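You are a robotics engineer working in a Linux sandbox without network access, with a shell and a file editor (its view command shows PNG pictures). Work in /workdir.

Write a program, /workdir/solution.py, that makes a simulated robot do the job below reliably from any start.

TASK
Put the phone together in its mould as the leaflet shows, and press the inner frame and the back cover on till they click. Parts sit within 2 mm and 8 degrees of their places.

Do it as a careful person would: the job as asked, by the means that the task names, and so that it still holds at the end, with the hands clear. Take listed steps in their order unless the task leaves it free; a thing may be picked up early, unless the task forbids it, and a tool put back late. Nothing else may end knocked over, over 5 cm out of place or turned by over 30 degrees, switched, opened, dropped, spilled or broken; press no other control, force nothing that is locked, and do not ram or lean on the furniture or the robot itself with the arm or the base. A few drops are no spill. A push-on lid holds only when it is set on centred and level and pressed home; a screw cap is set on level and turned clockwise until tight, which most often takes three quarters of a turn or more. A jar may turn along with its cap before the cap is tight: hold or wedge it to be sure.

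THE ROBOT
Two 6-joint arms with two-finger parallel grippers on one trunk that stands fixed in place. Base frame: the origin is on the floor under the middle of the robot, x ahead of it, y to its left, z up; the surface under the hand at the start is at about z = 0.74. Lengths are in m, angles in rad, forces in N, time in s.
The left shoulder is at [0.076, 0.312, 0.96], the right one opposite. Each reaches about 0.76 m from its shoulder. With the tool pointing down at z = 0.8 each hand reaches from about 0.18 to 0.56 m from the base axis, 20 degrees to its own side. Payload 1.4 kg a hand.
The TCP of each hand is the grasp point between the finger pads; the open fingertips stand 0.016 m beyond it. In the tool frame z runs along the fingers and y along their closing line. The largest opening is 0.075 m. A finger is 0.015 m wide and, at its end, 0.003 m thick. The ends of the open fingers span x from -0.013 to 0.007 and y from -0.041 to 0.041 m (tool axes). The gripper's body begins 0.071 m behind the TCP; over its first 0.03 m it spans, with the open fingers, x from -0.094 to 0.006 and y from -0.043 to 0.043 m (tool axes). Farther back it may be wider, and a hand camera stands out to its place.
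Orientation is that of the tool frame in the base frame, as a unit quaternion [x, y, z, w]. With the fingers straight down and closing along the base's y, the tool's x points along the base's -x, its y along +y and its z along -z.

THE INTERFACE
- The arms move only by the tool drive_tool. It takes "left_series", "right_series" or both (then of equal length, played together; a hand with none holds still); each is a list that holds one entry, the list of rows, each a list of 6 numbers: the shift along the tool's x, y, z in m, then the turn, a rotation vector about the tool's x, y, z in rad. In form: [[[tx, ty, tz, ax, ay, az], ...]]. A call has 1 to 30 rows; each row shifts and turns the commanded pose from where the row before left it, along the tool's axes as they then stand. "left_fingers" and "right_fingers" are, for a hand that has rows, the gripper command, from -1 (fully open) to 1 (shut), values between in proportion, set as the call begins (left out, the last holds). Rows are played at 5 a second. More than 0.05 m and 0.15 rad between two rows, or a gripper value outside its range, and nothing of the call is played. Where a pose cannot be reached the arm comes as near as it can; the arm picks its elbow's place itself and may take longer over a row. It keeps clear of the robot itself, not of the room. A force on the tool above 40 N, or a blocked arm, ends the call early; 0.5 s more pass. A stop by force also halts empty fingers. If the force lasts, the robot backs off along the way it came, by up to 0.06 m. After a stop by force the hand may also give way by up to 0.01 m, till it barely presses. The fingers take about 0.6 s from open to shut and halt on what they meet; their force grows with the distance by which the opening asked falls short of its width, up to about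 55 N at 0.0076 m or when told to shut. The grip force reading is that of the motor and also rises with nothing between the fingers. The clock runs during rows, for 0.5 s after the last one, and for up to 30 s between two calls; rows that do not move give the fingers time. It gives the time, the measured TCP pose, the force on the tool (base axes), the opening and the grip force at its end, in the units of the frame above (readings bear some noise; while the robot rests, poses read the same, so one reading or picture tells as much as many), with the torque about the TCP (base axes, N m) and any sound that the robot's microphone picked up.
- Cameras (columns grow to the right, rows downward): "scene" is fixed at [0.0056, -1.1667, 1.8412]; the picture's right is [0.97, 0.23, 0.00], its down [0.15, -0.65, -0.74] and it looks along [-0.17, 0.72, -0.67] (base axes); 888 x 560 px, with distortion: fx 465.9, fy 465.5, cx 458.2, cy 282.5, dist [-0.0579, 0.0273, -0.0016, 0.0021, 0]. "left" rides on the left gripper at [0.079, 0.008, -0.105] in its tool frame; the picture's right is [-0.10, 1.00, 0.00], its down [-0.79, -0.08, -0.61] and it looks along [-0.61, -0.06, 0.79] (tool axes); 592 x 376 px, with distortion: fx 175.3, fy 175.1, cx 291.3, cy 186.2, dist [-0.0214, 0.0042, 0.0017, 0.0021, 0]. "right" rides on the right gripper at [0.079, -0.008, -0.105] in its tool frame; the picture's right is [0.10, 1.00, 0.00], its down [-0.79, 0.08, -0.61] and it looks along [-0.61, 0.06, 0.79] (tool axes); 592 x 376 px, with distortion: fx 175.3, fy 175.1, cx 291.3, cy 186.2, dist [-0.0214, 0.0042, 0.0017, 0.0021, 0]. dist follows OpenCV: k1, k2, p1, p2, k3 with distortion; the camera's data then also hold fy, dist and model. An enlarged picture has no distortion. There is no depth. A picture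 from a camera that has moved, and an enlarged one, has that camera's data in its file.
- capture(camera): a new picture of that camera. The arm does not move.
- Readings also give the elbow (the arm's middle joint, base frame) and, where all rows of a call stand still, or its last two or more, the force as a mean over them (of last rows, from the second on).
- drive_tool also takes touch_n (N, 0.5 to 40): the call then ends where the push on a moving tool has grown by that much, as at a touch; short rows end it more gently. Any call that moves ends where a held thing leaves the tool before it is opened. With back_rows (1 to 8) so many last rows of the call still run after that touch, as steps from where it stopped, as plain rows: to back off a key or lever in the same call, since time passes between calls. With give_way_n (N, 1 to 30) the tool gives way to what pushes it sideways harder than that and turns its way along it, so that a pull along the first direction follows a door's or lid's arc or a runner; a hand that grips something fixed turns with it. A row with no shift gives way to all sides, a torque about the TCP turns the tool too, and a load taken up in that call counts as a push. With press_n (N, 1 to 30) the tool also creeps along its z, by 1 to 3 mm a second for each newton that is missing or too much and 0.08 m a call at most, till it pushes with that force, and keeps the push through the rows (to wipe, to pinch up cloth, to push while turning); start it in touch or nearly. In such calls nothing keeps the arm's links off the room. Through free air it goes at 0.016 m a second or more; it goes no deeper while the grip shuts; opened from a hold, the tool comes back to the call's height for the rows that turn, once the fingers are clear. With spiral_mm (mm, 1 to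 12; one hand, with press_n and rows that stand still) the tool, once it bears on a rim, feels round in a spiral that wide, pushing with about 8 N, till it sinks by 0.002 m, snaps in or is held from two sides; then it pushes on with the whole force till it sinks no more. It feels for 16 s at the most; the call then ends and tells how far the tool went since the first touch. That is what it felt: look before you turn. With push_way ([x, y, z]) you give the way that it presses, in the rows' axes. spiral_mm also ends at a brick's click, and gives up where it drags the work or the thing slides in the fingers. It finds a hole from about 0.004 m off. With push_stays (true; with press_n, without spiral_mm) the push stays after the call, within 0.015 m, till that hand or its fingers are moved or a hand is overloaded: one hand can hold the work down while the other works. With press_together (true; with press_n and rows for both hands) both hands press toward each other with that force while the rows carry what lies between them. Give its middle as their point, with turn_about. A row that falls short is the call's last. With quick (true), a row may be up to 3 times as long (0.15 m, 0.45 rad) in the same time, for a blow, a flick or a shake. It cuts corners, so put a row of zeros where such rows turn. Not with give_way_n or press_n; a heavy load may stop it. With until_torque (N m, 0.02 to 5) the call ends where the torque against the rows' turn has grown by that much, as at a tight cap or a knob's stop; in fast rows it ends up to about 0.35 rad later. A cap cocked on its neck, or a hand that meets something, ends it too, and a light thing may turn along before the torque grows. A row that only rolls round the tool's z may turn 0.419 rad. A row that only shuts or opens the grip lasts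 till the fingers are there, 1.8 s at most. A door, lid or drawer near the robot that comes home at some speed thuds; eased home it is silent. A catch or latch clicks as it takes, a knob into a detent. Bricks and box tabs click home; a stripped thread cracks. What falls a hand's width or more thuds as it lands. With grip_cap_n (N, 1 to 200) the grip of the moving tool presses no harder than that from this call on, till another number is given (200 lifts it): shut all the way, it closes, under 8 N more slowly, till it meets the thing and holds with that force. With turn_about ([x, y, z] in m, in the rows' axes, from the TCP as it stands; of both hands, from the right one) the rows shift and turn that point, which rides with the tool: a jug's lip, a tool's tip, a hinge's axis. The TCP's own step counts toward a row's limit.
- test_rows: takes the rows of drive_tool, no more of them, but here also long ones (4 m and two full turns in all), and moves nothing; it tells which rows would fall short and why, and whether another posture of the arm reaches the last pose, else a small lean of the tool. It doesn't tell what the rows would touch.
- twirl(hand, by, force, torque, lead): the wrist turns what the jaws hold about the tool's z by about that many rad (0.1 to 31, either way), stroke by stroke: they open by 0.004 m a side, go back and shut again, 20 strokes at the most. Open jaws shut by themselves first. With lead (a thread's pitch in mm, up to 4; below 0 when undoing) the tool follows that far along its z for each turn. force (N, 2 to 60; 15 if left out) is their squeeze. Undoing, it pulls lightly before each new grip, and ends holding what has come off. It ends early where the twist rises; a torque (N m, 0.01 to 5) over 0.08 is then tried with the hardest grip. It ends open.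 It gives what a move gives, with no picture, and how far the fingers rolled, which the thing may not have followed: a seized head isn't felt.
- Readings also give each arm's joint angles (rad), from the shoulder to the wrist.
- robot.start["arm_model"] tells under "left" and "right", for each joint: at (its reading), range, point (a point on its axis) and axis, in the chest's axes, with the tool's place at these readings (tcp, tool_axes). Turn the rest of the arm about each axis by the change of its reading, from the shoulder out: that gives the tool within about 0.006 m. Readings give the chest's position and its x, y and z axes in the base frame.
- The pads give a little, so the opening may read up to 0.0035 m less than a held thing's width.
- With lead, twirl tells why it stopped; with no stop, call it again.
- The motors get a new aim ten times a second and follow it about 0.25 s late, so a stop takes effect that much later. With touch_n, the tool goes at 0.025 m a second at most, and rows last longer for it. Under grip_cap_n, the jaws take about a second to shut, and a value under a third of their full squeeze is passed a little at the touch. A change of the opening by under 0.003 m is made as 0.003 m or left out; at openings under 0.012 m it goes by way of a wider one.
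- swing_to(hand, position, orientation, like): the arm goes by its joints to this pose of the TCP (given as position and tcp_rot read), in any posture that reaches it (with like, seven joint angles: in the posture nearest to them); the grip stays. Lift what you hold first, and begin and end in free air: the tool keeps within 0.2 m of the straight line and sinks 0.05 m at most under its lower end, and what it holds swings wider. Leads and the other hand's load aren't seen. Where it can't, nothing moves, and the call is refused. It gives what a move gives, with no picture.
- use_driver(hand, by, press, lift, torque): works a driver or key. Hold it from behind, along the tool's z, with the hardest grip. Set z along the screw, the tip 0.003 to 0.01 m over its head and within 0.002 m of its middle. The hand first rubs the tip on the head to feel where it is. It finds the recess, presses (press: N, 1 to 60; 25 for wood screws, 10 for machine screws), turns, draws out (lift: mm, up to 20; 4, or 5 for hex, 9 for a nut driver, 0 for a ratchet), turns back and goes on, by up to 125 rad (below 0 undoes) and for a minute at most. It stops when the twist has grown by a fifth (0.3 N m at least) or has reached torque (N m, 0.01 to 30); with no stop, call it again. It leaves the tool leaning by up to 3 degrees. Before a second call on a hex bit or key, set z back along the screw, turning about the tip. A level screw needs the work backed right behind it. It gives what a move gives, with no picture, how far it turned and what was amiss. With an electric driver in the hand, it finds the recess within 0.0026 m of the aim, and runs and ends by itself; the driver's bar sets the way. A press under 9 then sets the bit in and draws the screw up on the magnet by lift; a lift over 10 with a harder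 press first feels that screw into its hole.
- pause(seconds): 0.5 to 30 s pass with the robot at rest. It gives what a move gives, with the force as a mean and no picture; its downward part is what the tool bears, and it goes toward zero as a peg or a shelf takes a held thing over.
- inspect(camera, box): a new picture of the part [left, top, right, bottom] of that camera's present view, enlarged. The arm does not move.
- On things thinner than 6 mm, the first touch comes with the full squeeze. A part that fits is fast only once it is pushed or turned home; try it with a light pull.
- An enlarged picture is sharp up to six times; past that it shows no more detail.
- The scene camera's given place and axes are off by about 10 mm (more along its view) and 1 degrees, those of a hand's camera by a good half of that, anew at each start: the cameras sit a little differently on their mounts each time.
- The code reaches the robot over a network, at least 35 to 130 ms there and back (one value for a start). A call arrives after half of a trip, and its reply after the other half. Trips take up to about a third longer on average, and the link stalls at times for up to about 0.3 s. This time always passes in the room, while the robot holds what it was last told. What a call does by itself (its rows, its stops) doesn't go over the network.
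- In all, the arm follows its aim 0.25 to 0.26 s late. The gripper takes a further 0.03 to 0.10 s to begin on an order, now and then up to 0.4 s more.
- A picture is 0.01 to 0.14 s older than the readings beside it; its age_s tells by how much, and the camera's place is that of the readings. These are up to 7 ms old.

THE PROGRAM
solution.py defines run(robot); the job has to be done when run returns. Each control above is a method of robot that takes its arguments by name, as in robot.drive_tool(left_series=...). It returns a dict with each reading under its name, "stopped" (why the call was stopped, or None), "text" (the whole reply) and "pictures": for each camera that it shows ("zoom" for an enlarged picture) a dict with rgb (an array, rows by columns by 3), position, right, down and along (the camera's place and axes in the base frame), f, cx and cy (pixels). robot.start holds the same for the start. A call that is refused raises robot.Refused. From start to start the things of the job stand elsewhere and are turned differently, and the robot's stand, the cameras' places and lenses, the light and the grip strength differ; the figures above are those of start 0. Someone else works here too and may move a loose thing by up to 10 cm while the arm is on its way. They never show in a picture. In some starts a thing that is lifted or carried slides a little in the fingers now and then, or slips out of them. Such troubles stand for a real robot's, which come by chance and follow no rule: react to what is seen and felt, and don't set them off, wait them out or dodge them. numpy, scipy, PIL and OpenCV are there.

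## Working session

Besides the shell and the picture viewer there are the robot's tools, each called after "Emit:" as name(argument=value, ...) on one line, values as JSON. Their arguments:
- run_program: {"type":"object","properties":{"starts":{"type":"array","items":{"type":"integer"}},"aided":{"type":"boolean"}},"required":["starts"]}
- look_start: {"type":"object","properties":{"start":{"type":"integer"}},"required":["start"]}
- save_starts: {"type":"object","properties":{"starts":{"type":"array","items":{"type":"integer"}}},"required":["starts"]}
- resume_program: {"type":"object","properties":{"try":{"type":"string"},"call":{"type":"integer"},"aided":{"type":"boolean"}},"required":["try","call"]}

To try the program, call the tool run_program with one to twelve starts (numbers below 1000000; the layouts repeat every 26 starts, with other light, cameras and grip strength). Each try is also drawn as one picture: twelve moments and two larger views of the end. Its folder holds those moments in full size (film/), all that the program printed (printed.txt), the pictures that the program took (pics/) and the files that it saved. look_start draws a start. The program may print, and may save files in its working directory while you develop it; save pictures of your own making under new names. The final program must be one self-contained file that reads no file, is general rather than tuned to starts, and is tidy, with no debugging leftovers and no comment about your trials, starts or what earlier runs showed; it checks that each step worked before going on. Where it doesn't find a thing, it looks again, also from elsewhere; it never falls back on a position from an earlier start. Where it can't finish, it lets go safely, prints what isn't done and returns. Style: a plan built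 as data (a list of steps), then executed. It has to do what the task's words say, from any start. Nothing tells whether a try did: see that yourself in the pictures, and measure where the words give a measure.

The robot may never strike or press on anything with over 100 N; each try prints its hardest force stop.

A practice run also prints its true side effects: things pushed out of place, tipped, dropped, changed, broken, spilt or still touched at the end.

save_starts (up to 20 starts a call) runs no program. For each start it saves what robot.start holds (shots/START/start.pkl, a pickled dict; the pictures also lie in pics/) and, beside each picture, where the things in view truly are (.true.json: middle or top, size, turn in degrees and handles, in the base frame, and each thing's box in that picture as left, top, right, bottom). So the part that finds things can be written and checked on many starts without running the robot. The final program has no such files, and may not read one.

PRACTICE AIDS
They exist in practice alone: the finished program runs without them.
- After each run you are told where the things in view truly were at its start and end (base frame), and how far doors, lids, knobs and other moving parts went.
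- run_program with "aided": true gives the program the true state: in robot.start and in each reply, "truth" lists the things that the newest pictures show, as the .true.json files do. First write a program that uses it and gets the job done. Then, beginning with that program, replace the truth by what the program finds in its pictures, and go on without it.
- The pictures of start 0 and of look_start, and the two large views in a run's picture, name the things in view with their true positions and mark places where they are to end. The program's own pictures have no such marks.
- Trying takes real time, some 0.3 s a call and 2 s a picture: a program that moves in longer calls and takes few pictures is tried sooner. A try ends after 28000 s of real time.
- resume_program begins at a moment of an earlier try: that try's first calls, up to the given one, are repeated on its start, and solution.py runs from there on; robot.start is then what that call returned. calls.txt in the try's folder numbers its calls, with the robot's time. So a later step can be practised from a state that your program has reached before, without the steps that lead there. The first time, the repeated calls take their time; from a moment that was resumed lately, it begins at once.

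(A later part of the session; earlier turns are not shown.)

```bash
cd /workdir && cut -c1-230 runs/027_start5/log.txt | head -150
```

```text
  AIM right c 0
  AIM left c 1
acquire right [0.14 -3.66 1.18 0.21 0.06 0.26] [406.53 -8.03 752.50 0.00 0.00 -83.60] c 10
  L0r t15 c16 tip [ 20.  -30.  146.3] d [ 0.3 -2.  -0.8] mat 0.95/327 mat 0.96/330 !rul 0.28/18 
MOULD True [-0.57 -19.58 0.00 0.00 0.00 0.06]
acquire left [-1.89 5.57 3.00 0.48 -0.03 0.60] [419.33 -17.37 753.00 -0.00 -0.00 -90.20] c 23
  L1l t30 c29 tip [-149.1  -22.8  150.4] d [ 0.4 -0.3  1.4] all 0.64/414 !mat 0.64/238 mou 0.79/220 !rul 0.49/43 
  L2r t38 c36 tip [149.8 -24.5 148.8] d [-1.  -0.6  1. ] all 0.79/535 mat 0.88/347 mou 0.74/210 rul 0.80/71 
cand inner frame ((0.74 -149.51 84.73 -2.47 0.11) (0.38 -44.44 91.40 -3.32 -0.34) (0.34 -69.12 85.02 -3.25 -0.73))
cand battery ((0.68 -0.55 88.90 -3.72 2.99) (0.39 0.88 59.93 -3.27 3.05) (0.33 -107.75 76.25 -3.20 -0.11))
cand back cover ((0.79 147.96 85.40 -3.27 0.08) (0.37 -45.72 86.59 -3.33 -0.24) (0.37 112.74 85.47 -3.43 0.06))
cand logic board ((0.79 149.97 -74.92 -3.08 3.07) (0.40 150.76 -89.77 -3.14 2.98) (0.37 -111.57 71.35 -3.24 0.04))
cand charging board ((0.82 -141.43 -74.97 -2.94 -4.20) (0.44 23.32 84.61 -3.16 3.13) (0.44 23.24 72.39 -3.23 3.26))
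cand loudspeaker ((0.88 -201.60 -75.09 -3.09 6.02) (0.48 -22.70 99.92 -3.19 2.85) (0.45 153.97 -63.41 -3.20 3.02))
cand large camera ((0.87 139.87 -14.77 -3.17 5.00) (0.44 -28.66 106.90 -3.20 3.41) (0.43 -22.39 95.74 -3.23 -6.61))
cand small camera ((0.74 199.93 -14.95 -3.18 -3.55) (0.54 211.32 105.52 -3.19 15.28) (0.50 -24.75 110.28 -3.20 -4.37))
cand earpiece ((0.66 205.23 -99.88 -3.16 -3.36) (0.52 -77.42 6.01 -3.21 0.21) (0.49 -76.60 -53.87 -3.20 -6.58))
cand motor ((0.83 -141.48 -14.85 -3.24 0.03) (0.35 203.50 -60.98 -3.19 0.03) (0.27 79.16 54.44 -3.20 0.03))
cand selfie camera ((0.81 204.99 -59.89 -3.20 -0.37) (0.49 77.21 -38.78 -3.19 -0.15) (0.47 -74.11 -32.37 -3.20 -12.48))
STATE logic board 36
PICK logic board right spot [5.00 -0.50 2.10 0.00 0.00 180.00] roll/pitch [ 0. -0.] elbows (2.09 1.53) cost 5.43 cpu 0.53 c 36
  L3r t62 c40 tip [158.1 -73.5  22.3] d [ 3.7  1.  -1.1] all 0.66/527 mat 0.93/243 !mou 0.58/92 --++-+!rul 0.51/29 log 1.00/200 [149.79 -75.40 -3.20 0.00 0.00 3.11] 
  L4r t67 c44 tip [154.9 -77.1   1.1] d [-0.2 -0.2 -0.4] all 0.75/493 mat 0.94/180 mou 0.75/90 ++++-+-!rul 0.60/27 log 0.99/199 [149.73 -75.32 -3.20 0.00 0.00 3.08] 
  L5r t73 c48 tip [154.7 -75.9  -1.4] d [-0.3 -0.3 -0.1] all 0.76/475 mat 0.90/140 !mou 0.65/74 --+++++!rul 0.57/24 log 0.99/199 [149.75 -75.29 -3.20 0.00 0.00 3.08] 
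  HOPS 3 first [ 0.3 -1.2 -1.4] rms [0.3 0.4 0.4] bias [0.00 -0.30 0.00 -11.46 -5.73 -5.73]
  CLOSED at [0.14 0.33 -0.28 -0.02 0.17 0.03] opening 38.00 of 34
TROUBLE the fingers did not shut on the logic board c 50
STATE logic board 52
  L6r t85 c59 tip [157.6 -96.5 151.7] d [-2.  -0.5  1.1] all 0.82/861 mat 1.00/384 mou 0.89/212 ---+-++-+rul 0.88/78 
cand logic board ((0.88 149.90 -75.69 -3.61 3.22) (0.45 150.70 -90.46 -3.73 3.18) (0.42 149.04 -60.56 -3.54 3.27))
  L7r t85 c61 tip [157.5 -96.5 151.6] d [-0.1 -0.  -0.1] all 0.75/786 mat 1.00/384 !mou 0.58/139 ----+++-+rul 0.88/78 log 0.99/199 [149.56 -75.41 -4.18 0.38 0.57 3.19] 
  L8r t90 c64 tip [123.  -36.1 149.5] d [-0.   0.1 -0.2] all 0.78/890 mat 1.00/385 !mou 0.60/168 +----++--+rul 0.89/78 log 0.98/197 [149.73 -75.67 -3.45 0.11 0.25 3.18] 
PICK logic board right spot [5.00 -0.50 2.10 0.00 0.00 180.00] roll/pitch [ 0. -0.] elbows (2.09 1.54) cost 5.42 cpu 0.53 c 64
  L9r t96 c68 tip [158.1 -74.8  23. ] d [ 2.5  0.5 -0.4] all 0.74/592 mat 0.93/243 mou 0.66/105 --++-+!rul 0.57/32 log 1.00/200 [149.79 -76.21 -3.20 0.00 0.00 3.18] 
  L10r t101 c72 tip [155.2 -77.2   2.1] d [ 1.  -0.1 -0.6] all 0.75/492 mat 0.90/176 !mou 0.64/78 --+--+!rul 0.58/26 log 1.00/200 [149.78 -76.25 -3.20 0.00 0.00 3.17] 
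  L11r t107 c76 tip [153.8 -76.6  -1.3] d [-1.  -0.2 -0. ] all 0.80/490 mat 0.93/139 mou 0.75/90 ++++-++!rul 0.59/26 log 1.00/200 [149.82 -76.20 -3.20 0.00 0.00 3.18] 
  HOPS 3 first [-0.6 -0.7 -0.2] rms [0.4 0.9 0.5] bias [-0.00 -0.20 0.00 -11.46 -5.73 -0.00]
  CLOSED at [1.03 0.15 -0.22 0.02 -0.13 0.32] opening 38.00 of 34
TROUBLE the fingers did not shut on the logic board c 78
STATE logic board 80
  L12r t118 c87 tip [156.5 -97.6 152. ] d [-2.4 -0.7  1. ] all 0.85/881 mat 1.00/384 mou 0.87/209 +--+-++--+rul 0.92/82 
cand logic board ((0.89 149.84 -76.60 -3.95 3.62) (0.45 150.70 -91.30 -4.29 3.51) (0.42 148.78 -61.35 -4.22 3.80))
  L13r t118 c89 tip [156.4 -97.6 151.9] d [-0.1 -0.  -0. ] all 0.77/814 mat 1.00/383 !mou 0.57/137 ----+++--+rul 0.92/82 log 0.98/197 [149.57 -76.47 -4.30 0.20 0.52 3.61] 
  L14r t124 c92 tip [124.  -36.  150.3] d [ 1.6  0.3 -0.1] all 0.81/919 mat 1.00/387 mou 0.72/201 +----++--+rul 0.92/81 log 0.98/197 [149.72 -76.64 -3.72 0.02 0.33 3.59] 
PICK logic board right spot [5.00 -0.50 2.10 0.00 0.00 180.00] roll/pitch [ 0. -0.] elbows (2.10 1.54) cost 5.42 cpu 0.49 c 92
  L15r t129 c96 tip [157.6 -77.1  21.8] d [ 1.1  1.  -0.3] all 0.75/606 mat 0.93/237 mou 0.68/112 --++-+!rul 0.50/29 log 1.00/200 [149.70 -77.17 -3.20 0.00 0.00 3.56] 
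  L16r t134 c100 tip [155.  -77.5   1.6] d [-0.3 -0.1 -0.7] all 0.80/536 mat 0.94/183 mou 0.72/87 ++++++-rul 0.67/31 log 0.99/199 [149.83 -77.18 -3.20 0.00 0.00 3.57] 
  L17r t138 c103 tip [154.9 -78.1  -1.6] d [ 0.2 -0.7 -0.2] all 0.83/537 mat 0.94/159 mou 0.84/98 -++-+++!rul 0.58/26 log 0.99/199 [149.86 -77.16 -3.20 0.00 0.00 3.56] 
  HOPS 2 first [ 0.6 -0.  -0.7] rms [0.1 0.1 0.4] bias [0.00 -0.20 -0.10 -11.46 -5.73 5.73]
  CLOSED at [-0.02 0.77 -0.53 0.16 0.19 0.07] opening 35.50 of 34
TROUBLE the fingers did not shut on the logic board c 105
STATE logic board 107
  L18r t148 c114 tip [157.5 -97.9 152. ] d [-2.3 -0.3  1.2] all 0.85/880 mat 1.00/383 mou 0.90/216 +--++++--+rul 0.96/85 
cand logic board ((0.88 149.91 -77.88 -3.85 3.74) (0.44 150.72 -91.96 -4.36 3.64) (0.42 148.87 -62.61 -4.14 3.55))
  L19r t148 c116 tip [157.5 -97.9 152.1] d [-0.   0.   0.1] all 0.80/843 mat 1.00/382 mou 0.67/162 +---+++--+rul 0.91/81 log 0.99/198 [149.64 -77.67 -4.32 0.23 0.48 3.69] 
  L20r t154 c119 tip [124.5 -37.7 150.2] d [ 0.9 -0.2 -0.3] all 0.82/932 mat 1.00/389 mou 0.74/204 +---+++-+rul 0.93/83 log 0.99/198 [149.76 -77.85 -3.78 0.08 0.21 3.68] 
PICK logic board right spot [5.00 -0.50 2.10 0.00 0.00 180.00] roll/pitch [ 0. -0.] elbows (2.10 1.54) cost 5.41 cpu 0.48 c 119
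  L21r t159 c123 tip [157.1 -77.2  22.8] d [ 2.3  0.8 -0.3] all 0.76/608 mat 0.92/236 mou 0.68/112 --+--+!rul 0.51/29 log 1.00/200 [149.75 -78.40 -3.20 0.00 0.00 3.64] 
  L22r t164 c127 tip [154.1 -79.7   1.3] d [-1.2 -0.4 -0.6] all 0.79/532 mat 0.92/178 mou 0.83/107 +++--++!rul 0.62/29 log 1.00/200 [149.78 -78.41 -3.20 0.00 0.00 3.66] 
  L23r t173 c132 tip [155.4 -78.6  -1.4] d [-0.1 -0.1  0.1] all 0.81/504 mat 0.93/150 mou 0.81/95 -++-+++!rul 0.57/25 log 1.00/200 [149.82 -78.36 -3.20 0.00 0.00 3.67] 
  HOPS 4 first [ 0.5 -0.8 -1. ] rms [0.8 0.1 0.7] bias [0.00 -0.30 -0.00 -17.19 0.00 5.73]
  CLOSED at [-0.54 0.05 -0.34 0.05 0.12 -0.08] opening 38.00 of 34
TROUBLE the fingers did not shut on the logic board c 134
STATE logic board 136
  L24r t184 c143 tip [158.8 -98.6 151.3] d [-0.6 -0.1  0.7] all 0.84/870 mat 1.00/382 mou 0.90/217 ---++-+--+rul 0.92/82 
cand logic board ((0.89 149.97 -78.38 -4.07 3.70) (0.44 150.78 -92.94 -4.68 3.53) (0.42 148.93 -63.15 -4.28 3.71))
  L25r t184 c145 tip [158.7 -98.6 151.3] d [-0.1  0.   0.1] all 0.80/833 mat 1.00/382 mou 0.68/163 +---+-+--+rul 0.93/83 log 0.98/197 [149.76 -78.12 -4.42 0.52 0.49 3.68] 
  L26r t189 c148 tip [124.2 -37.9 149.5] d [ 0.   0.4 -0.2] all 0.84/949 mat 1.00/391 mou 0.73/202 +---+++-+rul 0.89/78 log 0.95/191 [149.88 -78.32 -3.87 0.34 0.16 3.68] 
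PICK logic board right spot [5.00 -0.50 2.10 0.00 0.00 180.00] roll/pitch [ 0. -0.] elbows (2.11 1.54) cost 5.41 cpu 0.50 c 148
  L27r t195 c152 tip [157.3 -78.6  23.2] d [ 1.5 -0.2  0.1] all 0.77/625 mat 0.92/237 mou 0.75/126 --+--+!rul 0.51/30 log 1.00/200 [149.87 -78.90 -3.20 0.00 0.00 3.68] 
  L28r t200 c156 tip [154.5 -81.    1. ] d [-0.2 -0.5 -0.7] all 0.80/534 mat 0.92/176 mou 0.76/97 +++--++!rul 0.58/28 log 0.99/199 [149.91 -78.92 -3.20 0.00 0.00 3.69] 
  L29r t203 c159 tip [154.6 -79.8  -1.1] d [-0.2 -0.1 -0. ] all 0.80/496 mat 0.91/139 mou 0.81/100 +++--++!rul 0.57/26 log 0.99/199 [149.98 -78.96 -3.20 0.00 0.00 3.69] 
  HOPS 2 first [-0.2 -1.5 -1.1] rms [0.1 0.6 0. ] bias [0.10 -0.10 -0.20 -5.73 -0.00 11.46]
  CLOSED at [0.41 0.63 -0.02 0.16 0.05 0.17] opening 36.00 of 34
TROUBLE the fingers did not shut on the logic board c 161
STATE logic board 163
  L30r t214 c170 tip [157.8 -99.4 150.7] d [-1.4 -0.1  0.7] all 0.82/847 mat 1.00/382 mou 0.90/214 ---+++--+rul 0.91/81 
cand logic board ((0.88 150.25 -80.44 -3.82 3.88) (0.43 151.13 -95.05 -4.37 3.80) (0.43 149.21 -65.29 -3.81 3.88))
  L31r t214 c172 tip [157.8 -99.3 150.8] d [-0.1  0.   0.1] all 0.81/838 mat 1.00/382 mou 0.72/173 +--+++--+rul 0.92/82 log 0.99/198 [149.96 -80.07 -4.28 0.41 0.53 3.87] 
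  L32r t220 c175 tip [123.4 -38.8 150.4] d [ 0.7 -0.   0. ] all 0.82/935 mat 1.00/391 mou 0.73/201 +---+++-+rul 0.87/77 log 0.98/196 [150.11 -80.31 -3.58 0.12 0.19 3.87] 
PICK logic board right spot [5.00 -0.50 2.10 0.00 0.00 180.00] roll/pitch [ 0. -0.] elbows (2.12 1.54) cost 5.41 cpu 0.49 c 175
  L33r t225 c179 tip [157.2 -80.4  22.8] d [ 1.4  0.4 -0.1] all 0.77/626 mat 0.91/232 mou 0.77/131 --+--+!rul 0.58/35 log 1.00/200 [150.12 -80.95 -3.20 0.00 0.00 3.84] 
  L34r t230 c183 tip [155.5 -82.5   1.7] d [ 0.1 -0.4 -0.4] all 0.78/528 mat 0.92/181 mou 0.78/99 +++--++!rul 0.63/31 log 1.00/200 [150.21 -80.96 -3.20 0.00 0.00 3.84] 
  L35r t236 c187 tip [155.5 -81.6  -1.5] d [-0.6 -0.3 -0. ] all 0.79/489 mat 0.90/139 mou 0.83/104 +++--++rul 0.66/31 log 1.00/200 [150.25 -80.90 -3.20 0.00 0.00 3.85] 
  HOPS 3 first [ 0.3 -1.  -0.8] rms [0.9 0.7 0.8] bias [-0.00 -0.10 -0.20 5.73 -5.73 5.73]
  CLOSED at [-0.14 0.55 -0.42 0.01 -0.15 0.05] opening 33.00 of 34
  L36r t241 c191 tip [154.7 -79.9   0.3] d [-0.1  0.6  0.3] all 0.75/450 mat 0.88/119 mou 0.85/116 -++--+-!rul 0.56/20 log 0.95/137 [148.58 -79.92 -3.19 -0.18 0.89 4.28] 
     held 0.99/93 33.00 [-0.32 -0.00 -0.04 -0.01 1.33 0.00] to seat [103.43 -49.09 -5.19 -0.18 0.89 4.11]
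  IN HAND [-1.01 -0.04 1.48 -0.37 0.70 -0.46]
  L37r t246 c195 tip [ 52.  -30.7  19.7] d [ 0.9  1.  -1.1] mou 0.94/187 cha 0.87/462 !mat 0.56/35 
     held 0.98/92 33.00 [-0.19 0.01 -0.17 -0.01 1.50 0.01] to seat [0.97 0.87 14.17 0.07 0.27 0.21]
  L38r t251 c199 tip [ 51.  -33.9  12.1] d [ 0.5 -0.9 -0.4] mou 0.94/183 cha 0.88/484 !mat 0.60/35 
     held 0.99/93 33.00 [-0.19 0.01 -0.18 -0.02 1.50 0.01] to seat [0.10 -2.49 6.45 -0.24 -0.43 0.40]
  L39r t268 c207 tip [ 50.6 -31.4   7.8] d [-0.4 -0.   0.1] mou 0.94/179 cha 0.85/456 !mat 0.59/33 
     held 0.99/93 33.00 [-0.21 0.01 -0.15 -0.01 1.50 0.01] to seat [-0.54 0.03 2.25 -0.06 -0.16 0.05]
  HOPS 7 first [-0.5 -1.3  0.4] rms [0.9 0.8 0.3] bias [-0.10 -0.00 -0.30 5.73 -0.00 11.46]
  RELEASE logic board [-0.54 0.03 2.25 -0.06 -0.16 0.05] spare 8 c 207
  L40r t273 c212 tip [ 49.1 -29.9  20.5] d [-0.   0.3  0.2] mou 0.94/238 cha 0.81/632 mat 0.76/26 log 1.00/116 [45.06 -30.89 1.82 -0.37 0.38 0.20] 
  L41r t275 c215 tip [-21.1 -28.5  22.2] d [ 0.1 -0.1 -0.6] mou 0.93/203 cha 0.90/711 !mat 0.59/56 log 0.97/112 [45.03 -30.89 1.79 -0.25 0.30 0.13] 
  OFFSET logic board [0.03 0.07 -0.21 -0.25 0.30 -0.04] sd z 0.15 c 215
STATE charging board 215
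PICK charging board left spot [-6.50 -0.60 2.30 0.00 0.00 0.00] roll/pitch [ 0. -0.] elbows (1.98 1.31) cost 6.24 cpu 0.49 c 215
  L42l t288 c221 tip [-151.9  -78.6   17.5] d [-3.2 -0.8 -1.2] all 0.73/457 mat 0.93/161 mou 0.86/113 +++++rul 0.78/32 cha 0.90/132 [-140.20 -74.90 -3.20 0.00 0.00 -4.19] 
  L43l t293 c225 tip [-147.4  -75.4    1.6] d [-0.2 -0.1 -0.1] all 0.81/445 mat 0.98/128 mou 0.87/97 ++-+-rul 0.79/23 cha 0.96/140 [-140.11 -74.97 -3.20 0.00 0.00 -4.14] 
  L44l t296 c228 tip [-145.9  -74.9   -0.7] d [ 0.5 -0.2  0.3] all 0.84/445 mat 1.00/121 mou 0.86/93 ++-+-rul 0.79/22 cha 1.00/146 [-140.07 -74.93 -3.20 0.00 0.00 -4.10] 
  HOPS 2 first [-0.4 -0.3 -1.4] rms [0.2 0.5 0.1] bias [0.00 -0.20 -0.10 -5.73 5.73 -0.00]
  CLOSED at [0.65 0.25 0.22 -0.08 -0.02 0.07] opening 23.00 of 23
  L45l t300 c232 tip [-146.5  -75.2   -0.9] d [-0.3  0.3  0. ] all 0.83/438 mat 1.00/127 mou 0.86/101 ++++-rul 1.00/23 cha 1.00/88 [-140.20 -74.66 -3.20 -0.00 -0.45 -4.50] 
     held 1.00/40 23.00 [-0.29 0.00 -0.05 0.01 0.49 -0.01] to seat [-81.26 -70.95 -5.20 -0.00 -0.45 -4.57]
  IN HAND [0.26 -0.41 -0.00 -0.06 0.60 0.36]
  L46l t306 c236 tip [-63.9  -3.7  24.1] d [ 1.5 -0.8  0.4] mou 0.83/141 cha 0.89/386 mat 1.00/50 
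     held 1.00/40 23.00 [-0.40 -0.01 0.18 0.01 0.49 -0.01] to seat [1.44 0.96 19.79 0.41 -0.27 0.23]
  L47l t310 c240 tip [-65.1  -5.2  11.4] d [0.2 0.7 0.8] mou 0.75/121 cha 0.79/319 mat 0.75/33 
     held 1.00/40 23.00 [-0.37 -0.01 0.12 0.01 0.52 -0.01] to seat [0.27 -0.52 7.10 0.00 0.16 -0.18]
  L48l t316 c244 tip [-65.6  -5.3   6.2] d [-0.1 -0.7 -0.9] mou 0.78/125 cha 0.75/282 mat 1.00/44 
     held 1.00/40 23.00 [-0.41 -0.01 0.18 0.01 0.52 -0.01] to seat [-0.28 -0.81 1.90 -0.11 0.16 0.11]
  L49l t331 c251 tip [-64.9  -3.9   6.7] d [0.4 0.4 0.3] mou 0.73/117 cha 0.78/318 mat 1.00/44 
     held 1.00/40 23.00 [-0.36 -0.01 0.10 0.01 0.51 -0.01] to seat [0.44 0.58 2.38 0.12 -0.11 0.12]
  HOPS 8 first [-0.  -1.4 -0.1] rms [0.6 0.6 0.4] bias [-0.00 -0.00 -0.10 -0.00 -5.73 -5.73]
  RELEASE charging board [0.44 0.58 2.38 0.12 -0.11 0.12] spare 2 c 251
  L50l t336 c256 tip [-65.4  -5.7  18.6] d [-0.4  0.  -0. ] mou 0.84/214 cha 0.87/623 mat 1.00/27 cha 1.00/54 [-58.69 -3.77 2.01 -1.70 0.85 0.46] 
  L51l t339 c259 tip [ 3.2 -4.  20.7] d [-1.3  0.1 -0.7] mou 0.96/245 cha 0.90/664 mat 1.00/85 cha 0.89/48 [-58.89 -3.80 2.48 -2.56 0.06 0.12] 
  OFFSET charging board [0.06 -0.42 0.48 -2.56 0.06 0.01] sd z 0.32 c 259
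  COAX charging board
  L52l t343 c262 tip [-59.   -4.7  20.1] d [ 1.4 -0.1  0.9] mou 0.88/163 cha 0.87/258 mat 1.00/35 
  L53l t348 c265 tip [-59.6  -3.4  13.9] d [-0.9  0.5 -0.2] mou 0.86/158 cha 0.88/249 !mat 0.44/15 
  L54l t351 c267 tip [-59.7  -4.8  10.2] d [ 0.5 -0.5  0.2] mou 0.83/150 cha 0.88/234 !mat 0.61/19 
  HOPS 2 first [1.7 0.3 1.4] rms [0.  0.1 1.3] bias [-0.10 -0.10 -0.10 5.73 -5.73 -17.19]
  PUSH clicks 0 calls 4 tip [-62.4  -3.    4. ]
  L55l t363 c276 tip [-63.   -3.2  20.5] d [ 0.3 -0.1  0.1] mou 0.78/205 cha 0.83/574 mat 1.00/25 cha 1.00/54 [-59.17 -2.79 2.26 -0.17 -0.65 -0.70] MOULD MOVED 0.7
  L56l t366 c279 tip [ 5.7 -1.7 22.2] d [-1.2  0.8  0.3] mou 0.95/219 cha 0.91/644 mat 1.00/74 cha 0.94/51 [-58.94 -3.01 2.21 -0.21 -0.41 -0.87] 
  OFFSET charging board [-0.21 -0.35 0.21 -0.21 -0.41 -0.71] sd z 0.34 c 279
STATE large camera 279
PICK large camera right spot [0.00 0.00 0.67 0.00 0.00 0.00] roll/pitch [ 0. -0.] elbows (1.97 1.75) cost 6.12 cpu 0.49 c 279
  L57r t380 c285 tip [141.4 -17.7  21.1] d [-0.5  2.3  2.9] all 0.81/455 mat 1.00/178 mou 0.95/123 -+-+rul 1.00/34 lar 0.88/74 [140.20 -14.85 -3.20 0.00 0.00 5.38] 
  L58r t385 c289 tip [138.2 -14.4   1.5] d [-1.1 -0.8 -0.3] all 0.80/433 mat 0.99/162 mou 0.95/122 -+-+rul 1.00/33 lar 0.83/70 [140.23 -14.86 -3.20 0.00 0.00 5.35] 
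  L59r t388 c292 tip [139.  -14.6  -1.9] d [-0.1  0.2  0.2] all 0.82/443 mat 1.00/160 mou 0.94/120 -+-+rul 1.00/33 lar 0.81/68 [140.18 -14.85 -3.20 0.00 0.00 5.35] 
  L60r t391 c295 tip [139.4 -14.5  -2.1] d [ 0.4  0.2 -0. ] all 0.83/447 mat 1.00/160 mou 0.95/121 -+-+rul 1.00/33 lar 0.86/72 [140.13 -14.83 -3.20 0.00 0.00 5.37] 
  HOPS 3 first [-0.9  1.3  0.3] rms [1.1 0.1 0.4] bias [0.00 -0.20 -0.10 -11.46 0.00 11.46]
  CLOSED at [-0.72 0.45 0.44 0.02 0.08 0.19] opening 14.30 of 15
  L61r t395 c299 tip [139.4 -14.3  -2.1] d [0.1 0.  0.1] all 0.82/431 mat 0.98/161 mou 0.95/121 -+--+rul 1.00/33 !lar 0.74/42 [140.89 -13.94 -3.20 -0.04 0.02 5.25] lar 0.77/44 [140.90 -13.93 -3.20 -0.03 0.01 5.20] 
     held 0.83/48 14.30 [-0.31 -0.00 0.37 -0.00 0.65 0.00] to seat [77.20 -14.92 -5.20 -0.03 0.01 5.44]
  IN HAND [-1.51 -0.26 0.46 0.04 0.08 0.14]
  L62r t400 c303 tip [64.8  1.9 20. ] d [ 1.7  0.3 -1.1] mou 0.96/152 cha 0.69/371 mat 0.93/38 
     held 0.86/50 14.30 [-0.17 -0.00 0.27 0.00 0.61 0.00] to seat [2.53 0.87 16.87 0.27 -0.22 -0.02]
  L63r t404 c307 tip [61.  -0.5  9.4] d [-1.1 -0.5  0. ] mou 0.93/154 cha 0.71/368 !mat 0.22/10 
     held 0.91/53 14.30 [-0.20 -0.00 0.16 -0.00 -0.36 0.00] to seat [-1.53 -1.80 6.24 -0.01 -0.16 0.12]
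  L64r t416 c313 tip [61.9  1.5  5.5] d [-0.1  0.2  0. ] mou 0.90/149 cha 0.73/368 !mat 0.00/0 
     held 0.81/47 14.30 [-0.19 -0.00 0.20 0.00 -0.17 0.00] to seat [-0.48 -0.05 2.33 -0.11 -0.03 -0.02]
  HOPS 5 first [-0.1 -1.1 -0.3] rms [0.5 1.1 0.6] bias [0.00 -0.10 -0.20 -0.00 0.00 11.46]
```

View /workdir/runs/027_start5/film.png

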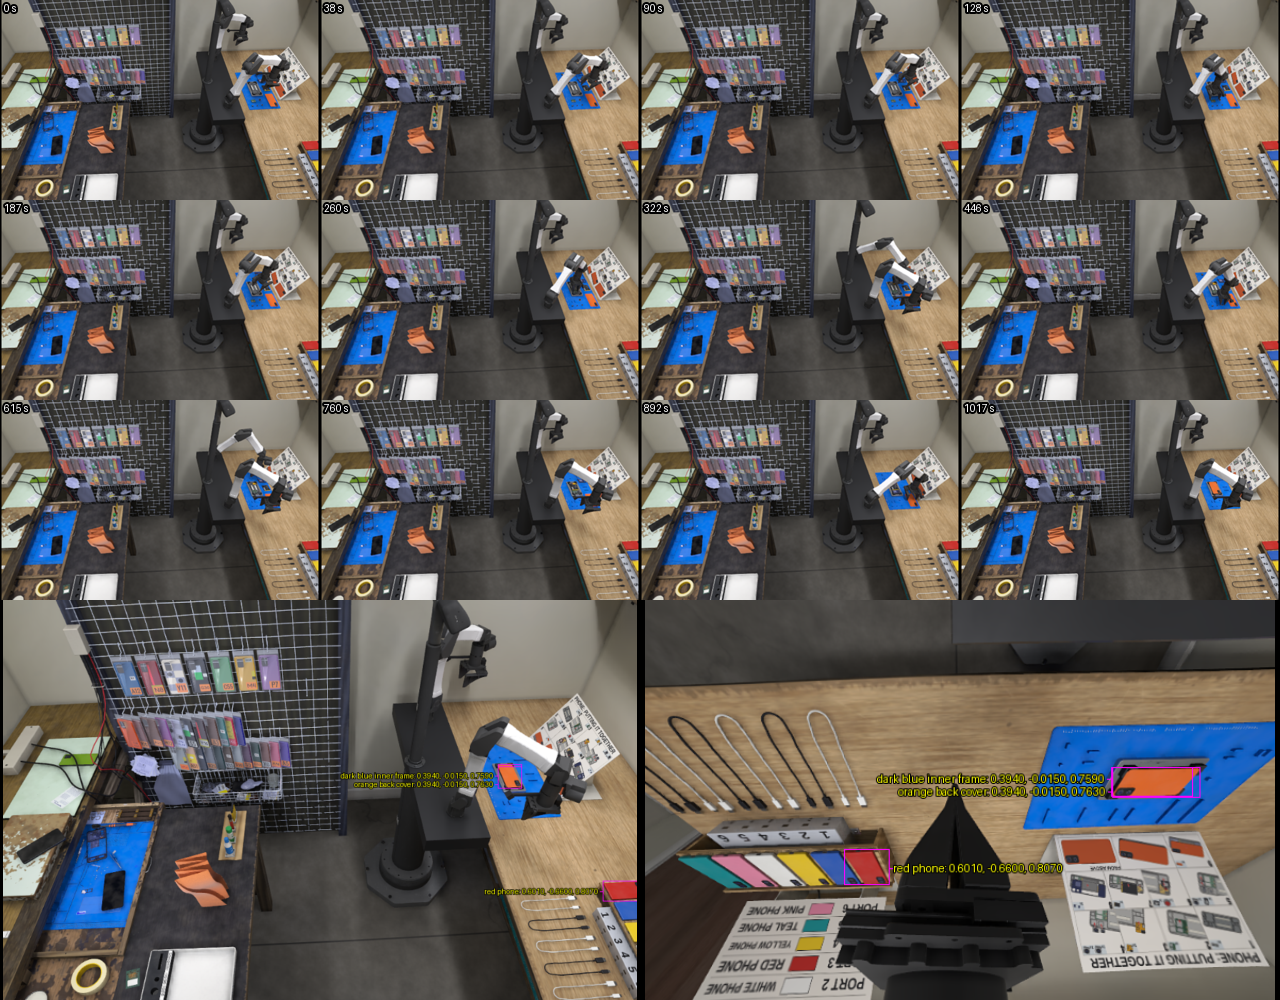

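```bash
cd /workdir && tail -n +151 runs/027_start5/log.txt | grep -v "^  L\|     held" | cut -c1-200
```

```text
  RELEASE large camera [-0.48 -0.05 2.33 -0.11 -0.03 -0.02] spare 2 c 313
  OFFSET large camera [-0.19 -0.61 -0.00 -0.43 -0.94 -0.04] sd z 0.21 c 321
STATE small camera 321
PICK small camera right spot [0.00 0.00 0.62 0.00 0.00 180.00] roll/pitch [ 0. -0.] elbows (1.91 1.35) cost 5.90 cpu 0.59 c 321
  HOPS 4 first [-0.1  1.2  1.3] rms [0.7 0.4 0.9] bias [0.00 -0.20 -0.20 0.00 -5.73 11.46]
  CLOSED at [0.95 -0.11 -0.48 -0.06 -0.09 0.21] opening 10.00 of 11
  IN HAND [0.99 -0.06 -0.51 -0.10 -0.06 -0.02]
  HOPS 3 first [ 1.5 -0.9 -0.7] rms [0.6 0.3 0.7] bias [-0.00 0.20 -0.60 17.19 -0.00 5.73]
  RELEASE small camera [-0.50 0.35 3.27 0.18 -0.01 0.15] spare 2 c 351
  OFFSET small camera [-0.14 -0.12 -0.21 -0.18 -0.37 0.21] sd z 0.19 c 359
STATE earpiece 359
PICK earpiece right spot [0.00 0.00 0.70 0.00 0.00 180.00] roll/pitch [ 0. -0.] elbows (2.28 1.65) cost 5.35 cpu 0.42 c 359
  HOPS 2 first [ 0.5 -0.  -0.8] rms [0.1 0.5 0.3] bias [-0.00 -0.20 -0.40 5.73 -5.73 17.19]
  CLOSED at [0.11 -0.24 -0.32 0.05 -0.18 -0.21] opening 14.00 of 15
  IN HAND [-0.95 0.03 -0.42 -0.02 -0.14 0.53]
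  HOPS 8 first [-0.8  0.3 -0.2] rms [0.4 0.7 0.9] bias [-0.10 0.00 -0.50 11.46 -0.00 11.46]
  RELEASE earpiece [0.10 0.46 4.03 -0.03 -0.06 0.03] spare 2 c 391
  OFFSET earpiece [-0.31 0.56 0.05 -0.39 2.64 0.34] sd z 0.19 c 399
STATE selfie camera 399
PICK selfie camera right spot [0.00 0.00 0.48 0.00 0.00 180.00] roll/pitch [ 0. -3.] elbows (2.16 1.62) cost 5.47 cpu 0.49 c 399
  HOPS 4 first [-0.3 -0.3 -0.5] rms [0.3 1.2 0.7] bias [0.00 -0.20 -0.30 11.46 -0.00 17.19]
  CLOSED at [-0.15 -0.33 0.09 0.14 0.04 -0.27] opening 7.00 of 8
  IN HAND [-1.25 0.09 0.16 0.10 0.03 0.03]
  HOPS 8 first [-0.9 -0.7 -0.1] rms [0.6 0.8 0.8] bias [-0.10 -0.10 -0.30 0.00 0.00 11.46]
  RELEASE selfie camera [0.32 0.50 2.56 -0.03 -0.15 -0.21] spare 2 c 435
  OFFSET selfie camera [-0.82 0.13 0.16 1.60 7.92 -0.50] sd z 0.20 c 443
STATE motor 443
PICK motor left spot [0.00 0.00 0.70 0.00 0.00 90.00] roll/pitch [ 0. -3.] elbows (1.62 1.40) cost 6.51 cpu 0.59 c 443
  HOPS 2 first [0.6 1.9 0.8] rms [0.6 1.2 0.2] bias [0.00 -0.10 -0.10 -0.00 -5.73 -11.46]
  CLOSED at [-0.96 -0.08 0.26 0.04 -0.02 0.08] opening 8.80 of 10
  IN HAND [-1.01 -0.26 0.42 -0.06 -0.12 0.13]
  HOPS 2 first [-1.2  0.5  1.5] rms [0.  0.4 0.6] bias [0.10 -0.10 0.00 -5.73 -0.00 -17.19]
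  RELEASE motor [0.14 -0.05 3.50 0.01 0.15 0.13] spare 8 c 471
  OFFSET motor [-0.31 0.33 -0.91 1.07 -0.02 0.02] sd z 0.20 c 479
STATE loudspeaker 479
PICK loudspeaker left spot [9.60 0.00 0.70 0.00 0.00 0.00] roll/pitch [ 0. -9.] elbows (2.15 1.59) cost 8.76 cpu 0.40 c 479
  HOPS 2 first [-0.9 -0.4 -0.7] rms [0.8 0.4 0.3] bias [-0.10 -0.20 -0.10 5.73 -5.73 -22.92]
  CLOSED at [0.18 0.33 -0.32 -0.03 0.14 0.02] opening 18.00 of 19
  IN HAND [-0.22 0.04 -0.78 -0.12 0.12 -0.59]
  HOPS 2 first [-0.1  0.8  1.1] rms [0.1 0.1 0.2] bias [0.00 -0.10 0.10 -5.73 -5.73 -17.19]
  RELEASE loudspeaker [0.33 -0.39 3.65 -0.15 0.04 -0.22] spare 2 c 505
  OFFSET loudspeaker [1.59 -0.51 -1.71 -0.84 -1.00 -0.14] sd z 0.18 c 513
  COAX loudspeaker
  HOPS 2 first [ 0.1 -0.3 -0.8] rms [1.  0.2 1.5] bias [0.10 -0.20 0.10 -5.73 0.00 -11.46]
  PUSH clicks 0 calls 4 tip [-54.2 -41.2   8.1]
  OFFSET loudspeaker [1.07 0.04 -1.30 -0.80 -1.09 0.01] sd z 0.20 c 533
STATE battery 533
PICK battery right spot [0.00 0.00 0.70 0.00 0.00 180.00] roll/pitch [  0. -15.] elbows (0.79 1.51) cost 10.00 cpu 4.05 c 533
  HOPS 2 first [ 0.6 -1.1 -3.4] rms [0.2 0.7 0. ] bias [-0.10 0.10 -0.60 17.19 0.00 11.46]
  CLOSED at [-0.28 0.61 0.30 -0.17 0.10 -0.07] opening 55.00 of 56
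  IN HAND [-0.48 -0.15 0.02 -0.06 -0.04 -0.04]
  HOPS 3 first [-0.4 -0.6  0.7] rms [0.9 0.2 0.4] bias [-0.00 -0.10 -0.50 5.73 11.46 17.19]
  RELEASE battery [-0.41 -0.01 2.70 0.20 -0.07 -0.10] spare 2 c 561
  OFFSET battery [-0.50 -0.26 0.19 -0.16 0.25 -0.11] sd z 0.18 c 569
STATE check 569
STATE inner frame 574
PICK inner frame left spot [0.00 0.00 0.50 0.00 0.00 0.00] roll/pitch [ 0. -6.] elbows (1.17 1.20) cost 9.93 cpu 2.16 c 574
  HOPS 4 first [0.9 1.3 0.5] rms [1.3 1.3 1. ] bias [0.00 0.00 -0.30 0.00 5.73 -17.19]
  CLOSED at [-0.68 -1.00 -0.07 -0.25 0.27 0.05] opening 67.00 of 68
  IN HAND [-0.82 0.27 -0.13 -0.32 0.21 0.05]
  HOPS 8 first [1.8 1.  3.4] rms [1.  0.6 1. ] bias [0.00 -0.20 0.30 -17.19 -0.00 -11.46]
  RELEASE inner frame [0.42 0.05 3.99 -0.01 0.08 0.01] spare 8 c 613
  AIM left c 618
  OFFSET inner frame [-0.22 -0.47 1.45 -0.23 -0.04 -0.05] sd z 0.32 c 621
STATE press inner frame 621
  HOPS 5 first [ 0.8  1.  -0.4] rms [0.8 0.8 0.8] bias [-0.10 0.10 -0.60 11.46 11.46 11.46]
  HEARD snap c 638
  PUSH clicks 1 calls 4 tip [ -4.7 -20.6   8.6]
STATE back cover 640
PICK back cover right spot [0.00 0.00 -1.20 0.00 0.00 180.00] roll/pitch [ 0. -3.] elbows (1.26 1.29) cost 7.01 cpu 1.40 c 640
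  HOPS 13 first [ 1.2 -1.8 -0.4] rms [0.9 0.9 1.4] bias [-0.10 -0.10 -0.20 -0.00 5.73 0.00]
  CLOSED at [1.15 -0.31 0.02 0.01 -0.14 0.09] opening 67.00 of 68
  IN HAND [1.13 0.09 -0.08 0.49 -0.15 0.09]
  HOPS 2 first [ 0.1 -0.4  0.8] rms [0.1 0.5 0.8] bias [-0.00 -0.20 -0.00 -5.73 5.73 -0.00]
  RELEASE back cover [-0.56 -0.17 2.24 0.06 -0.26 0.23] spare 8 c 679
  OFFSET back cover [-0.09 0.70 1.65 0.52 0.67 -0.07] sd z 0.10 c 686
  COAX back cover
  HOPS 3 first [0.4 1.2 1.1] rms [0.7 1.  0.7] bias [-0.00 -0.30 -0.10 -11.46 0.00 -5.73]
  PUSH clicks 0 calls 4 tip [47.8 -1.2 13.3]
  OFFSET back cover [-0.37 -0.25 1.26 0.38 0.06 -0.97] sd z 0.09 c 707
  COAX back cover
  HOPS 2 first [ 0.3  0.6 -0.7] rms [0.1 0.7 0.6] bias [-0.10 -0.10 0.00 -11.46 5.73 -5.73]
  PUSH clicks 0 calls 4 tip [56.6  5.2 12.3]
  OFFSET back cover [-0.47 -0.32 1.32 0.17 0.07 -0.31] sd z 0.09 c 727
STATE press back cover 727
  HOPS 4 first [-0.2 -0.3 -0.5] rms [0.7 0.6 0.7] bias [-0.00 -0.20 0.20 -17.19 11.46 -5.73]
  HEARD snap c 741
  PUSH clicks 1 calls 3 tip [ -4.9 -19.3  10.1]
END calls 745 cpu 96.84
```

```bash
cd /workdir && ls runs/027_start5 | head -40; ls runs/027_start5/pics | wc -l; sed -n 1,60p runs/027_start5/calls.txt | cut -c1-200
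```

```text
calls.txt
film
film.png
hops.pkl
log.txt
looks.pkl
pics
printed.txt
solution.py
state_107.pkl
state_136.pkl
state_163.pkl
state_215.pkl
state_279.pkl
state_321.pkl
state_359.pkl
state_36.pkl
state_399.pkl
state_443.pkl
state_479.pkl
state_52.pkl
state_533.pkl
state_569.pkl
state_574.pkl
state_621.pkl
state_640.pkl
state_727.pkl
state_80.pkl
696
1 1.1 s swing_to
2 1.8 s swing_to
3 4.4 s drive_tool
4 5.7 s drive_tool
5 10.5 s drive_tool
6 10.5 s inspect
7 11.6 s drive_tool
8 11.6 s inspect
9 12.7 s drive_tool
10 12.7 s inspect
11 15.1 s drive_tool
12 15.2 s inspect
13 15.3 s inspect
14 15.3 s inspect
15 15.4 s inspect
16 15.4 s inspect
17 19.8 s drive_tool
18 24.8 s drive_tool
19 24.8 s inspect
20 25.9 s drive_tool
21 25.9 s inspect
22 27.0 s drive_tool
23 27.0 s inspect
24 30.1 s drive_tool
25 30.1 s inspect
26 30.2 s inspect
27 30.3 s inspect
28 30.3 s inspect
29 30.4 s inspect
30 33.6 s drive_tool
31 37.5 s drive_tool
32 37.6 s inspect
33 37.6 s inspect
34 37.7 s inspect
35 37.8 s inspect
36 37.8 s inspect
37 60.9 s drive_tool
38 61.8 s drive_tool
39 61.9 s inspect
40 62.0 s inspect
41 64.2 s drive_tool
42 67.0 s drive_tool
43 67.0 s inspect
44 67.1 s inspect
45 70.3 s drive_tool
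46 73.0 s drive_tool
47 73.1 s inspect
48 73.1 s inspect
49 75.8 s drive_tool
50 77.1 s drive_tool
51 78.0 s drive_tool
52 80.4 s drive_tool
53 83.8 s drive_tool
54 84.7 s drive_tool
55 84.8 s inspect
56 84.9 s inspect
57 84.9 s inspect
58 85.0 s inspect
59 85.0 s inspect
60 87.8 s inspect
```

```bash
cd /workdir && grep -A14 -h "logic board" runs/0{15,16,17,18,19,20,21,22,23,24}*/log.txt 2>/dev/null | grep -i "PICK\|CLOSED\|opening\|IN HAND" | cut -c1-170 | head -60; ls runs
```

```text
PICK logic board right [5.70 -1.20 1.90 0.00 0.00 90.00] 0.00 2.70
PICK charging board left [-7.20 -0.60 1.80 0.00 0.00 0.00] 0.00 3.00
PICK logic board right [5.70 -1.20 1.90 0.00 0.00 90.00] 0.00 2.70
PICK charging board left [-7.20 -0.60 1.80 0.00 0.00 0.00] 0.00 3.00
PICK logic board left spot [5.00 -0.50 1.80 0.00 0.00 0.00] roll/pitch [ 0. -0.] cost 2.60 cpu 0.35 c 28
PICK charging board left spot [-6.50 -0.60 1.80 0.00 0.00 0.00] roll/pitch [ 0. -0.] cost 2.60 cpu 0.36 c 51
  CLOSED at [0.62 0.07 0.00 -0.01 0.54 0.73] opening 27.00 of 23 force 21.00
PICK large camera left spot [0.00 0.00 0.67 0.00 0.00 0.00] roll/pitch [  0. -12.] cost 4.04 cpu 0.48 c 73
PICK logic board left spot [5.00 -0.50 1.80 0.00 0.00 0.00] roll/pitch [ 0. -0.] cost 2.60 cpu 0.35 c 28
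  CLOSED at [-0.51 0.51 0.00 -0.11 -0.17 -0.42] opening 32.90 of 34 force 23.50
  IN HAND [-0.53 0.04 -0.03 -0.09 -0.00 -0.30]
PICK charging board left spot [-6.50 -0.60 1.80 0.00 0.00 0.00] roll/pitch [ 0. -0.] cost 2.60 cpu 0.39 c 158
  CLOSED at [0.49 -0.53 0.14 -0.35 -0.68 0.16] opening 23.10 of 23 force 23.80
  IN HAND [0.04 -0.47 0.11 -0.44 -0.73 1.48]
PICK logic board right spot [5.00 -0.50 1.80 0.00 0.00 90.00] roll/pitch [ 0. -0.] cost 2.60 cpu 0.34 c 36
  CLOSED at [0.48 0.40 0.15 0.06 -0.08 0.09] opening 15.00 of 16 force 22.80
  IN HAND [0.53 -0.02 0.20 0.10 -0.03 0.26]
PICK charging board left spot [-6.50 -0.60 1.80 0.00 0.00 0.00] roll/pitch [ 0. -0.] cost 2.90 cpu 0.36 c 92
  CLOSED at [0.60 -0.69 0.09 -0.66 -0.51 -0.91] opening 23.00 of 23 force 22.40
  IN HAND [0.49 -0.46 0.19 -0.73 -0.26 -0.43]
PICK logic board right spot [5.00 -0.50 1.80 0.00 0.00 90.00] roll/pitch [ 0. -0.] cost 2.60 cpu 0.33 c 36
  CLOSED at [-0.08 -0.60 -0.06 -0.14 -0.11 0.39] opening 15.10 of 16 force 20.80
  IN HAND [-0.24 0.04 -0.02 0.03 -0.14 0.24]
PICK charging board left spot [-6.50 -0.60 1.80 0.00 0.00 0.00] roll/pitch [ 0. -6.] cost 3.66 cpu 0.44 c 221
  CLOSED at [0.82 -0.62 -0.14 -0.23 -0.00 -0.09] opening 22.90 of 23 force 21.70
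  IN HAND [0.42 -0.48 0.10 -0.13 0.65 -1.04]
002_start1
004_start0
005_start0
006_start4
007_start4
008_start5
008_start8
009_start5
010_start5
011_start5
012_start5
012_start8
013_start8
014_start5
015_start5
015_start8
016_start8
017_start8
018_start8
019_start8
020_start18
020_start3
020_start5
020_start9
021_start18
021_start5
022_start18
023_start18
024_start18
025_start18
025_start3
026_start18
026_start3
027_start5
```

```bash
cd /workdir && grep -n -A40 "STATE motor" runs/027_start5/log.txt | cut -c1-220 | tail -28; grep -n -A50 "RELEASE loudspeaker" runs/027_start5/log.txt | cut -c1-220 | head -16; cat dev/v.py
```

```text
233-     held 0.69/36 8.80 [-0.08 -0.00 0.12 0.00 0.11 -0.00] to seat [0.11 -0.61 8.16 0.25 0.26 0.12]
234-  L101l t624 c471 tip [-58.8 -24.3   6.9] d [0.1 0.4 0.4] mou 0.84/207 cha 0.63/307 !mat 0.00/0 
235-     held 0.73/38 8.80 [-0.07 0.00 0.19 0.00 0.28 -0.00] to seat [0.14 -0.05 3.50 0.01 0.15 0.13]
236-  HOPS 2 first [-1.2  0.5  1.5] rms [0.  0.4 0.6] bias [0.10 -0.10 0.00 -5.73 -0.00 -17.19]
237-  RELEASE motor [0.14 -0.05 3.50 0.01 0.15 0.13] spare 8 c 471
238-  L102l t629 c476 tip [-58.5 -24.2  19.3] d [-0.2  0.2 -0.4] mou 0.84/233 !cha 0.34/174 !mat 0.00/0 mot 0.97/62 [-59.29 -23.90 1.92 0.29 0.03 -0.22] 
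239-  L103l t632 c479 tip [-56.4  45.3  22.2] d [1.3 0.1 0.6] mou 0.95/189 cha 0.83/475 mat 1.00/47 mot 0.94/60 [-59.29 -23.73 1.09 1.07 -0.02 -0.22] MOULD MOVED 0.4
240-  OFFSET motor [-0.31 0.33 -0.91 1.07 -0.02 0.02] sd z 0.20 c 479
241-STATE loudspeaker 479
242-PICK loudspeaker left spot [9.60 0.00 0.70 0.00 0.00 0.00] roll/pitch [ 0. -9.] elbows (2.15 1.59) cost 8.76 cpu 0.40 c 479
243-  L104l t638 c483 tip [-191.6  -73.9   20.2] d [-2.9 -0.1 -0.8] all 0.74/337 mat 0.99/145 !mou 0.65/83 +rul 1.00/18 lou 0.95/110 [-199.91 -75.21 -3.20 0.00 0.00 5.63] 
244-  L105l t643 c487 tip [-189.6  -75.     1.5] d [ 0.4 -0.4 -0.1] all 0.77/302 mat 0.98/127 mou 0.75/67 +rul 1.00/16 lou 0.97/113 [-199.79 -75.10 -3.20 0.00 0.00 5.68] 
245-  L106l t646 c490 tip [-188.8  -73.6   -2. ] d [-0.6 -0.  -0. ] all 0.81/314 mat 0.96/122 mou 0.75/65 +rul 1.00/16 lou 0.98/114 [-199.75 -75.07 -3.20 0.00 0.00 5.70] 
246-  HOPS 2 first [-0.9 -0.4 -0.7] rms [0.8 0.4 0.3] bias [-0.10 -0.20 -0.10 5.73 -5.73 -22.92]
247-  CLOSED at [0.18 0.33 -0.32 -0.03 0.14 0.02] opening 18.00 of 19
248-  L107l t650 c494 tip [-188.9  -74.2   -2.5] d [-0.2  0.3 -0. ] all 0.78/280 mat 0.96/130 mou 0.72/55 ++rul 1.00/21 lou 1.00/106 [-199.49 -75.43 -3.20 0.01 -0.02 6.31] 
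249-     held 1.00/60 18.00 [-0.23 -0.00 0.04 -0.00 -0.70 -0.01] to seat [-140.16 -35.02 -5.20 0.01 -0.02 6.54]
250-  IN HAND [-0.22 0.04 -0.78 -0.12 0.12 -0.59]
251-  L108l t655 c498 tip [-50.3 -40.1  21.6] d [-0.7 -0.1  0.4] mou 0.90/179 cha 0.86/298 !mat 0.31/22 
252-     held 1.00/60 18.00 [-0.32 0.01 0.16 0.00 -0.67 0.00] to seat [-1.75 0.84 18.91 -0.22 0.24 0.22]
253-  L109l t660 c502 tip [-48.  -40.9  11.6] d [ 0.8 -0.7  0.2] mou 0.85/164 cha 0.81/258 !mat 0.42/28 
254-     held 1.00/60 18.00 [-0.31 0.01 0.13 0.00 -0.72 0.00] to seat [0.96 0.16 8.88 0.10 0.14 -0.18]
255-  L110l t663 c505 tip [-48.7 -41.4   6.3] d [ 0.3 -0.3  0.3] mou 0.85/165 cha 0.80/250 !mat 0.35/23 
256-     held 1.00/60 18.00 [-0.32 0.01 0.15 0.00 -0.70 0.01] to seat [0.33 -0.39 3.65 -0.15 0.04 -0.22]
257-  HOPS 2 first [-0.1  0.8  1.1] rms [0.1 0.1 0.2] bias [0.00 -0.10 0.10 -5.73 -5.73 -17.19]
258-  RELEASE loudspeaker [0.33 -0.39 3.65 -0.15 0.04 -0.22] spare 2 c 505
259-  L111l t668 c510 tip [-49.  -41.7  20. ] d [-0.2  0.2  0.2] mou 0.87/208 cha 0.81/378 !mat 0.00/0 lou 1.00/60 [-59.21 -41.32 1.86 0.04 0.10 -0.10] 
260-  L112l t670 c513 tip [ 22.  -41.5  22.1] d [1.6 0.  0.3] mou 0.80/141 cha 0.75/384 !mat 0.00/0 lou 1.00/60 [-58.43 -41.56 0.29 -0.84 -1.00 -0.38] MOULD MOVED 0.4
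258:  RELEASE loudspeaker [0.33 -0.39 3.65 -0.15 0.04 -0.22] spare 2 c 505
259-  L111l t668 c510 tip [-49.  -41.7  20. ] d [-0.2  0.2  0.2] mou 0.87/208 cha 0.81/378 !mat 0.00/0 lou 1.00/60 [-59.21 -41.32 1.86 0.04 0.10 -0.10] 
260-  L112l t670 c513 tip [ 22.  -41.5  22.1] d [1.6 0.  0.3] mou 0.80/141 cha 0.75/384 !mat 0.00/0 lou 1.00/60 [-58.43 -41.56 0.29 -0.84 -1.00 -0.38] MOULD MOVED 0.4
261-  OFFSET loudspeaker [1.59 -0.51 -1.71 -0.84 -1.00 -0.14] sd z 0.18 c 513
262-  COAX loudspeaker
263-  L113l t674 c516 tip [-54.9 -42.9  19.9] d [-2.1 -0.3 -0.2] mou 0.83/168 cha 0.81/226 !mat 0.00/0 
264-  L114l t678 c519 tip [-53.4 -42.1   9.8] d [-0.  -0.1 -0. ] mou 0.82/160 cha 0.79/205 !mat 0.00/0 
265-  L115l t681 c521 tip [-54.2 -41.5   8.2] d [ 0.2 -0.1  0.2] mou 0.79/152 cha 0.78/193 !mat 0.00/0 
266-  HOPS 2 first [ 0.1 -0.3 -0.8] rms [1.  0.2 1.5] bias [0.10 -0.20 0.10 -5.73 0.00 -11.46]
267-  PUSH clicks 0 calls 4 tip [-54.2 -41.2   8.1]
268-  L116l t694 c530 tip [-54.8 -41.2  19.7] d [-0.9  0.9 -0.5] mou 0.81/194 cha 0.78/373 !mat 0.00/0 lou 1.00/60 [-59.63 -41.01 1.81 -0.63 -0.33 -0.14] 
269-  L117l t696 c533 tip [ 17.3 -41.5  22.4] d [ 2.5 -1.1  0. ] mou 0.76/140 cha 0.71/367 !mat 0.00/0 lou 1.00/60 [-58.91 -41.01 0.70 -0.80 -1.09 -0.11] 
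270-  OFFSET loudspeaker [1.07 0.04 -1.30 -0.80 -1.09 0.01] sd z 0.20 c 533
271-STATE battery 533
272-PICK battery right spot [0.00 0.00 0.70 0.00 0.00 180.00] roll/pitch [  0. -15.] elbows (0.79 1.51) cost 10.00 cpu 4.05 c 533
273-  L118r t713 c538 tip [-3.3 86.3 25. ] d [-1.3  0.4  2.9] all 0.71/466 mat 1.00/201 mou 0.91/205 --!rul 0.58/28 bat 0.78/168 [-0.51 87.84 -3.20 0.00 0.00 3.32] 
"""v.py run k1 k2 ... : close-ups of looks (k = last picture, k.i picture i)"""
from common import *
PARTS={p.name:p for p in INNER_PARTS+[FRAME,COVER]}
def load(run):
    L=pickle.load(open(glob.glob(f'runs/{run}*/looks.pkl')[0] if not run.endswith('pkl') else run,'rb'))
    return L
def pics(l): return [Picture(dict(p,rgb=cv2.imdecode(p['png'],1))) for p in l['pictures']]
if __name__=='__main__':
    ims=[];plain='-p' in sys.argv;K=2 if '-2' in sys.argv else 1
    for a in [a for a in sys.argv[1:] if a[0]!='-']:
        if '_' in a: L=load(a);continue
        k,_,i=a.partition('.');l=L[int(k)];p=pics(l)[int(i or -1)]
        im=cv2.resize(p.rgb.astype(np.uint8),None,fx=K,fy=K,interpolation=cv2.INTER_CUBIC)
        if not plain:
            for q in l['fits']:
                if q['model']: draw(p,Edges(**q['model']),q['eye']@q['found']['T'],(),(255,0,0),im,K)
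                elif i=='0': draw(p,MAT_EDGE if q['name']=='mat' else MOULD,q['eye']@q['found']['T'],l['solids'],(0,255,0),im,K)
        cv2.putText(im,a,(3,16),0,.6,(255,255,0),2);ims.append(im)
    sheet(ims,'pics/a.png',3 if K==1 else 2)
```

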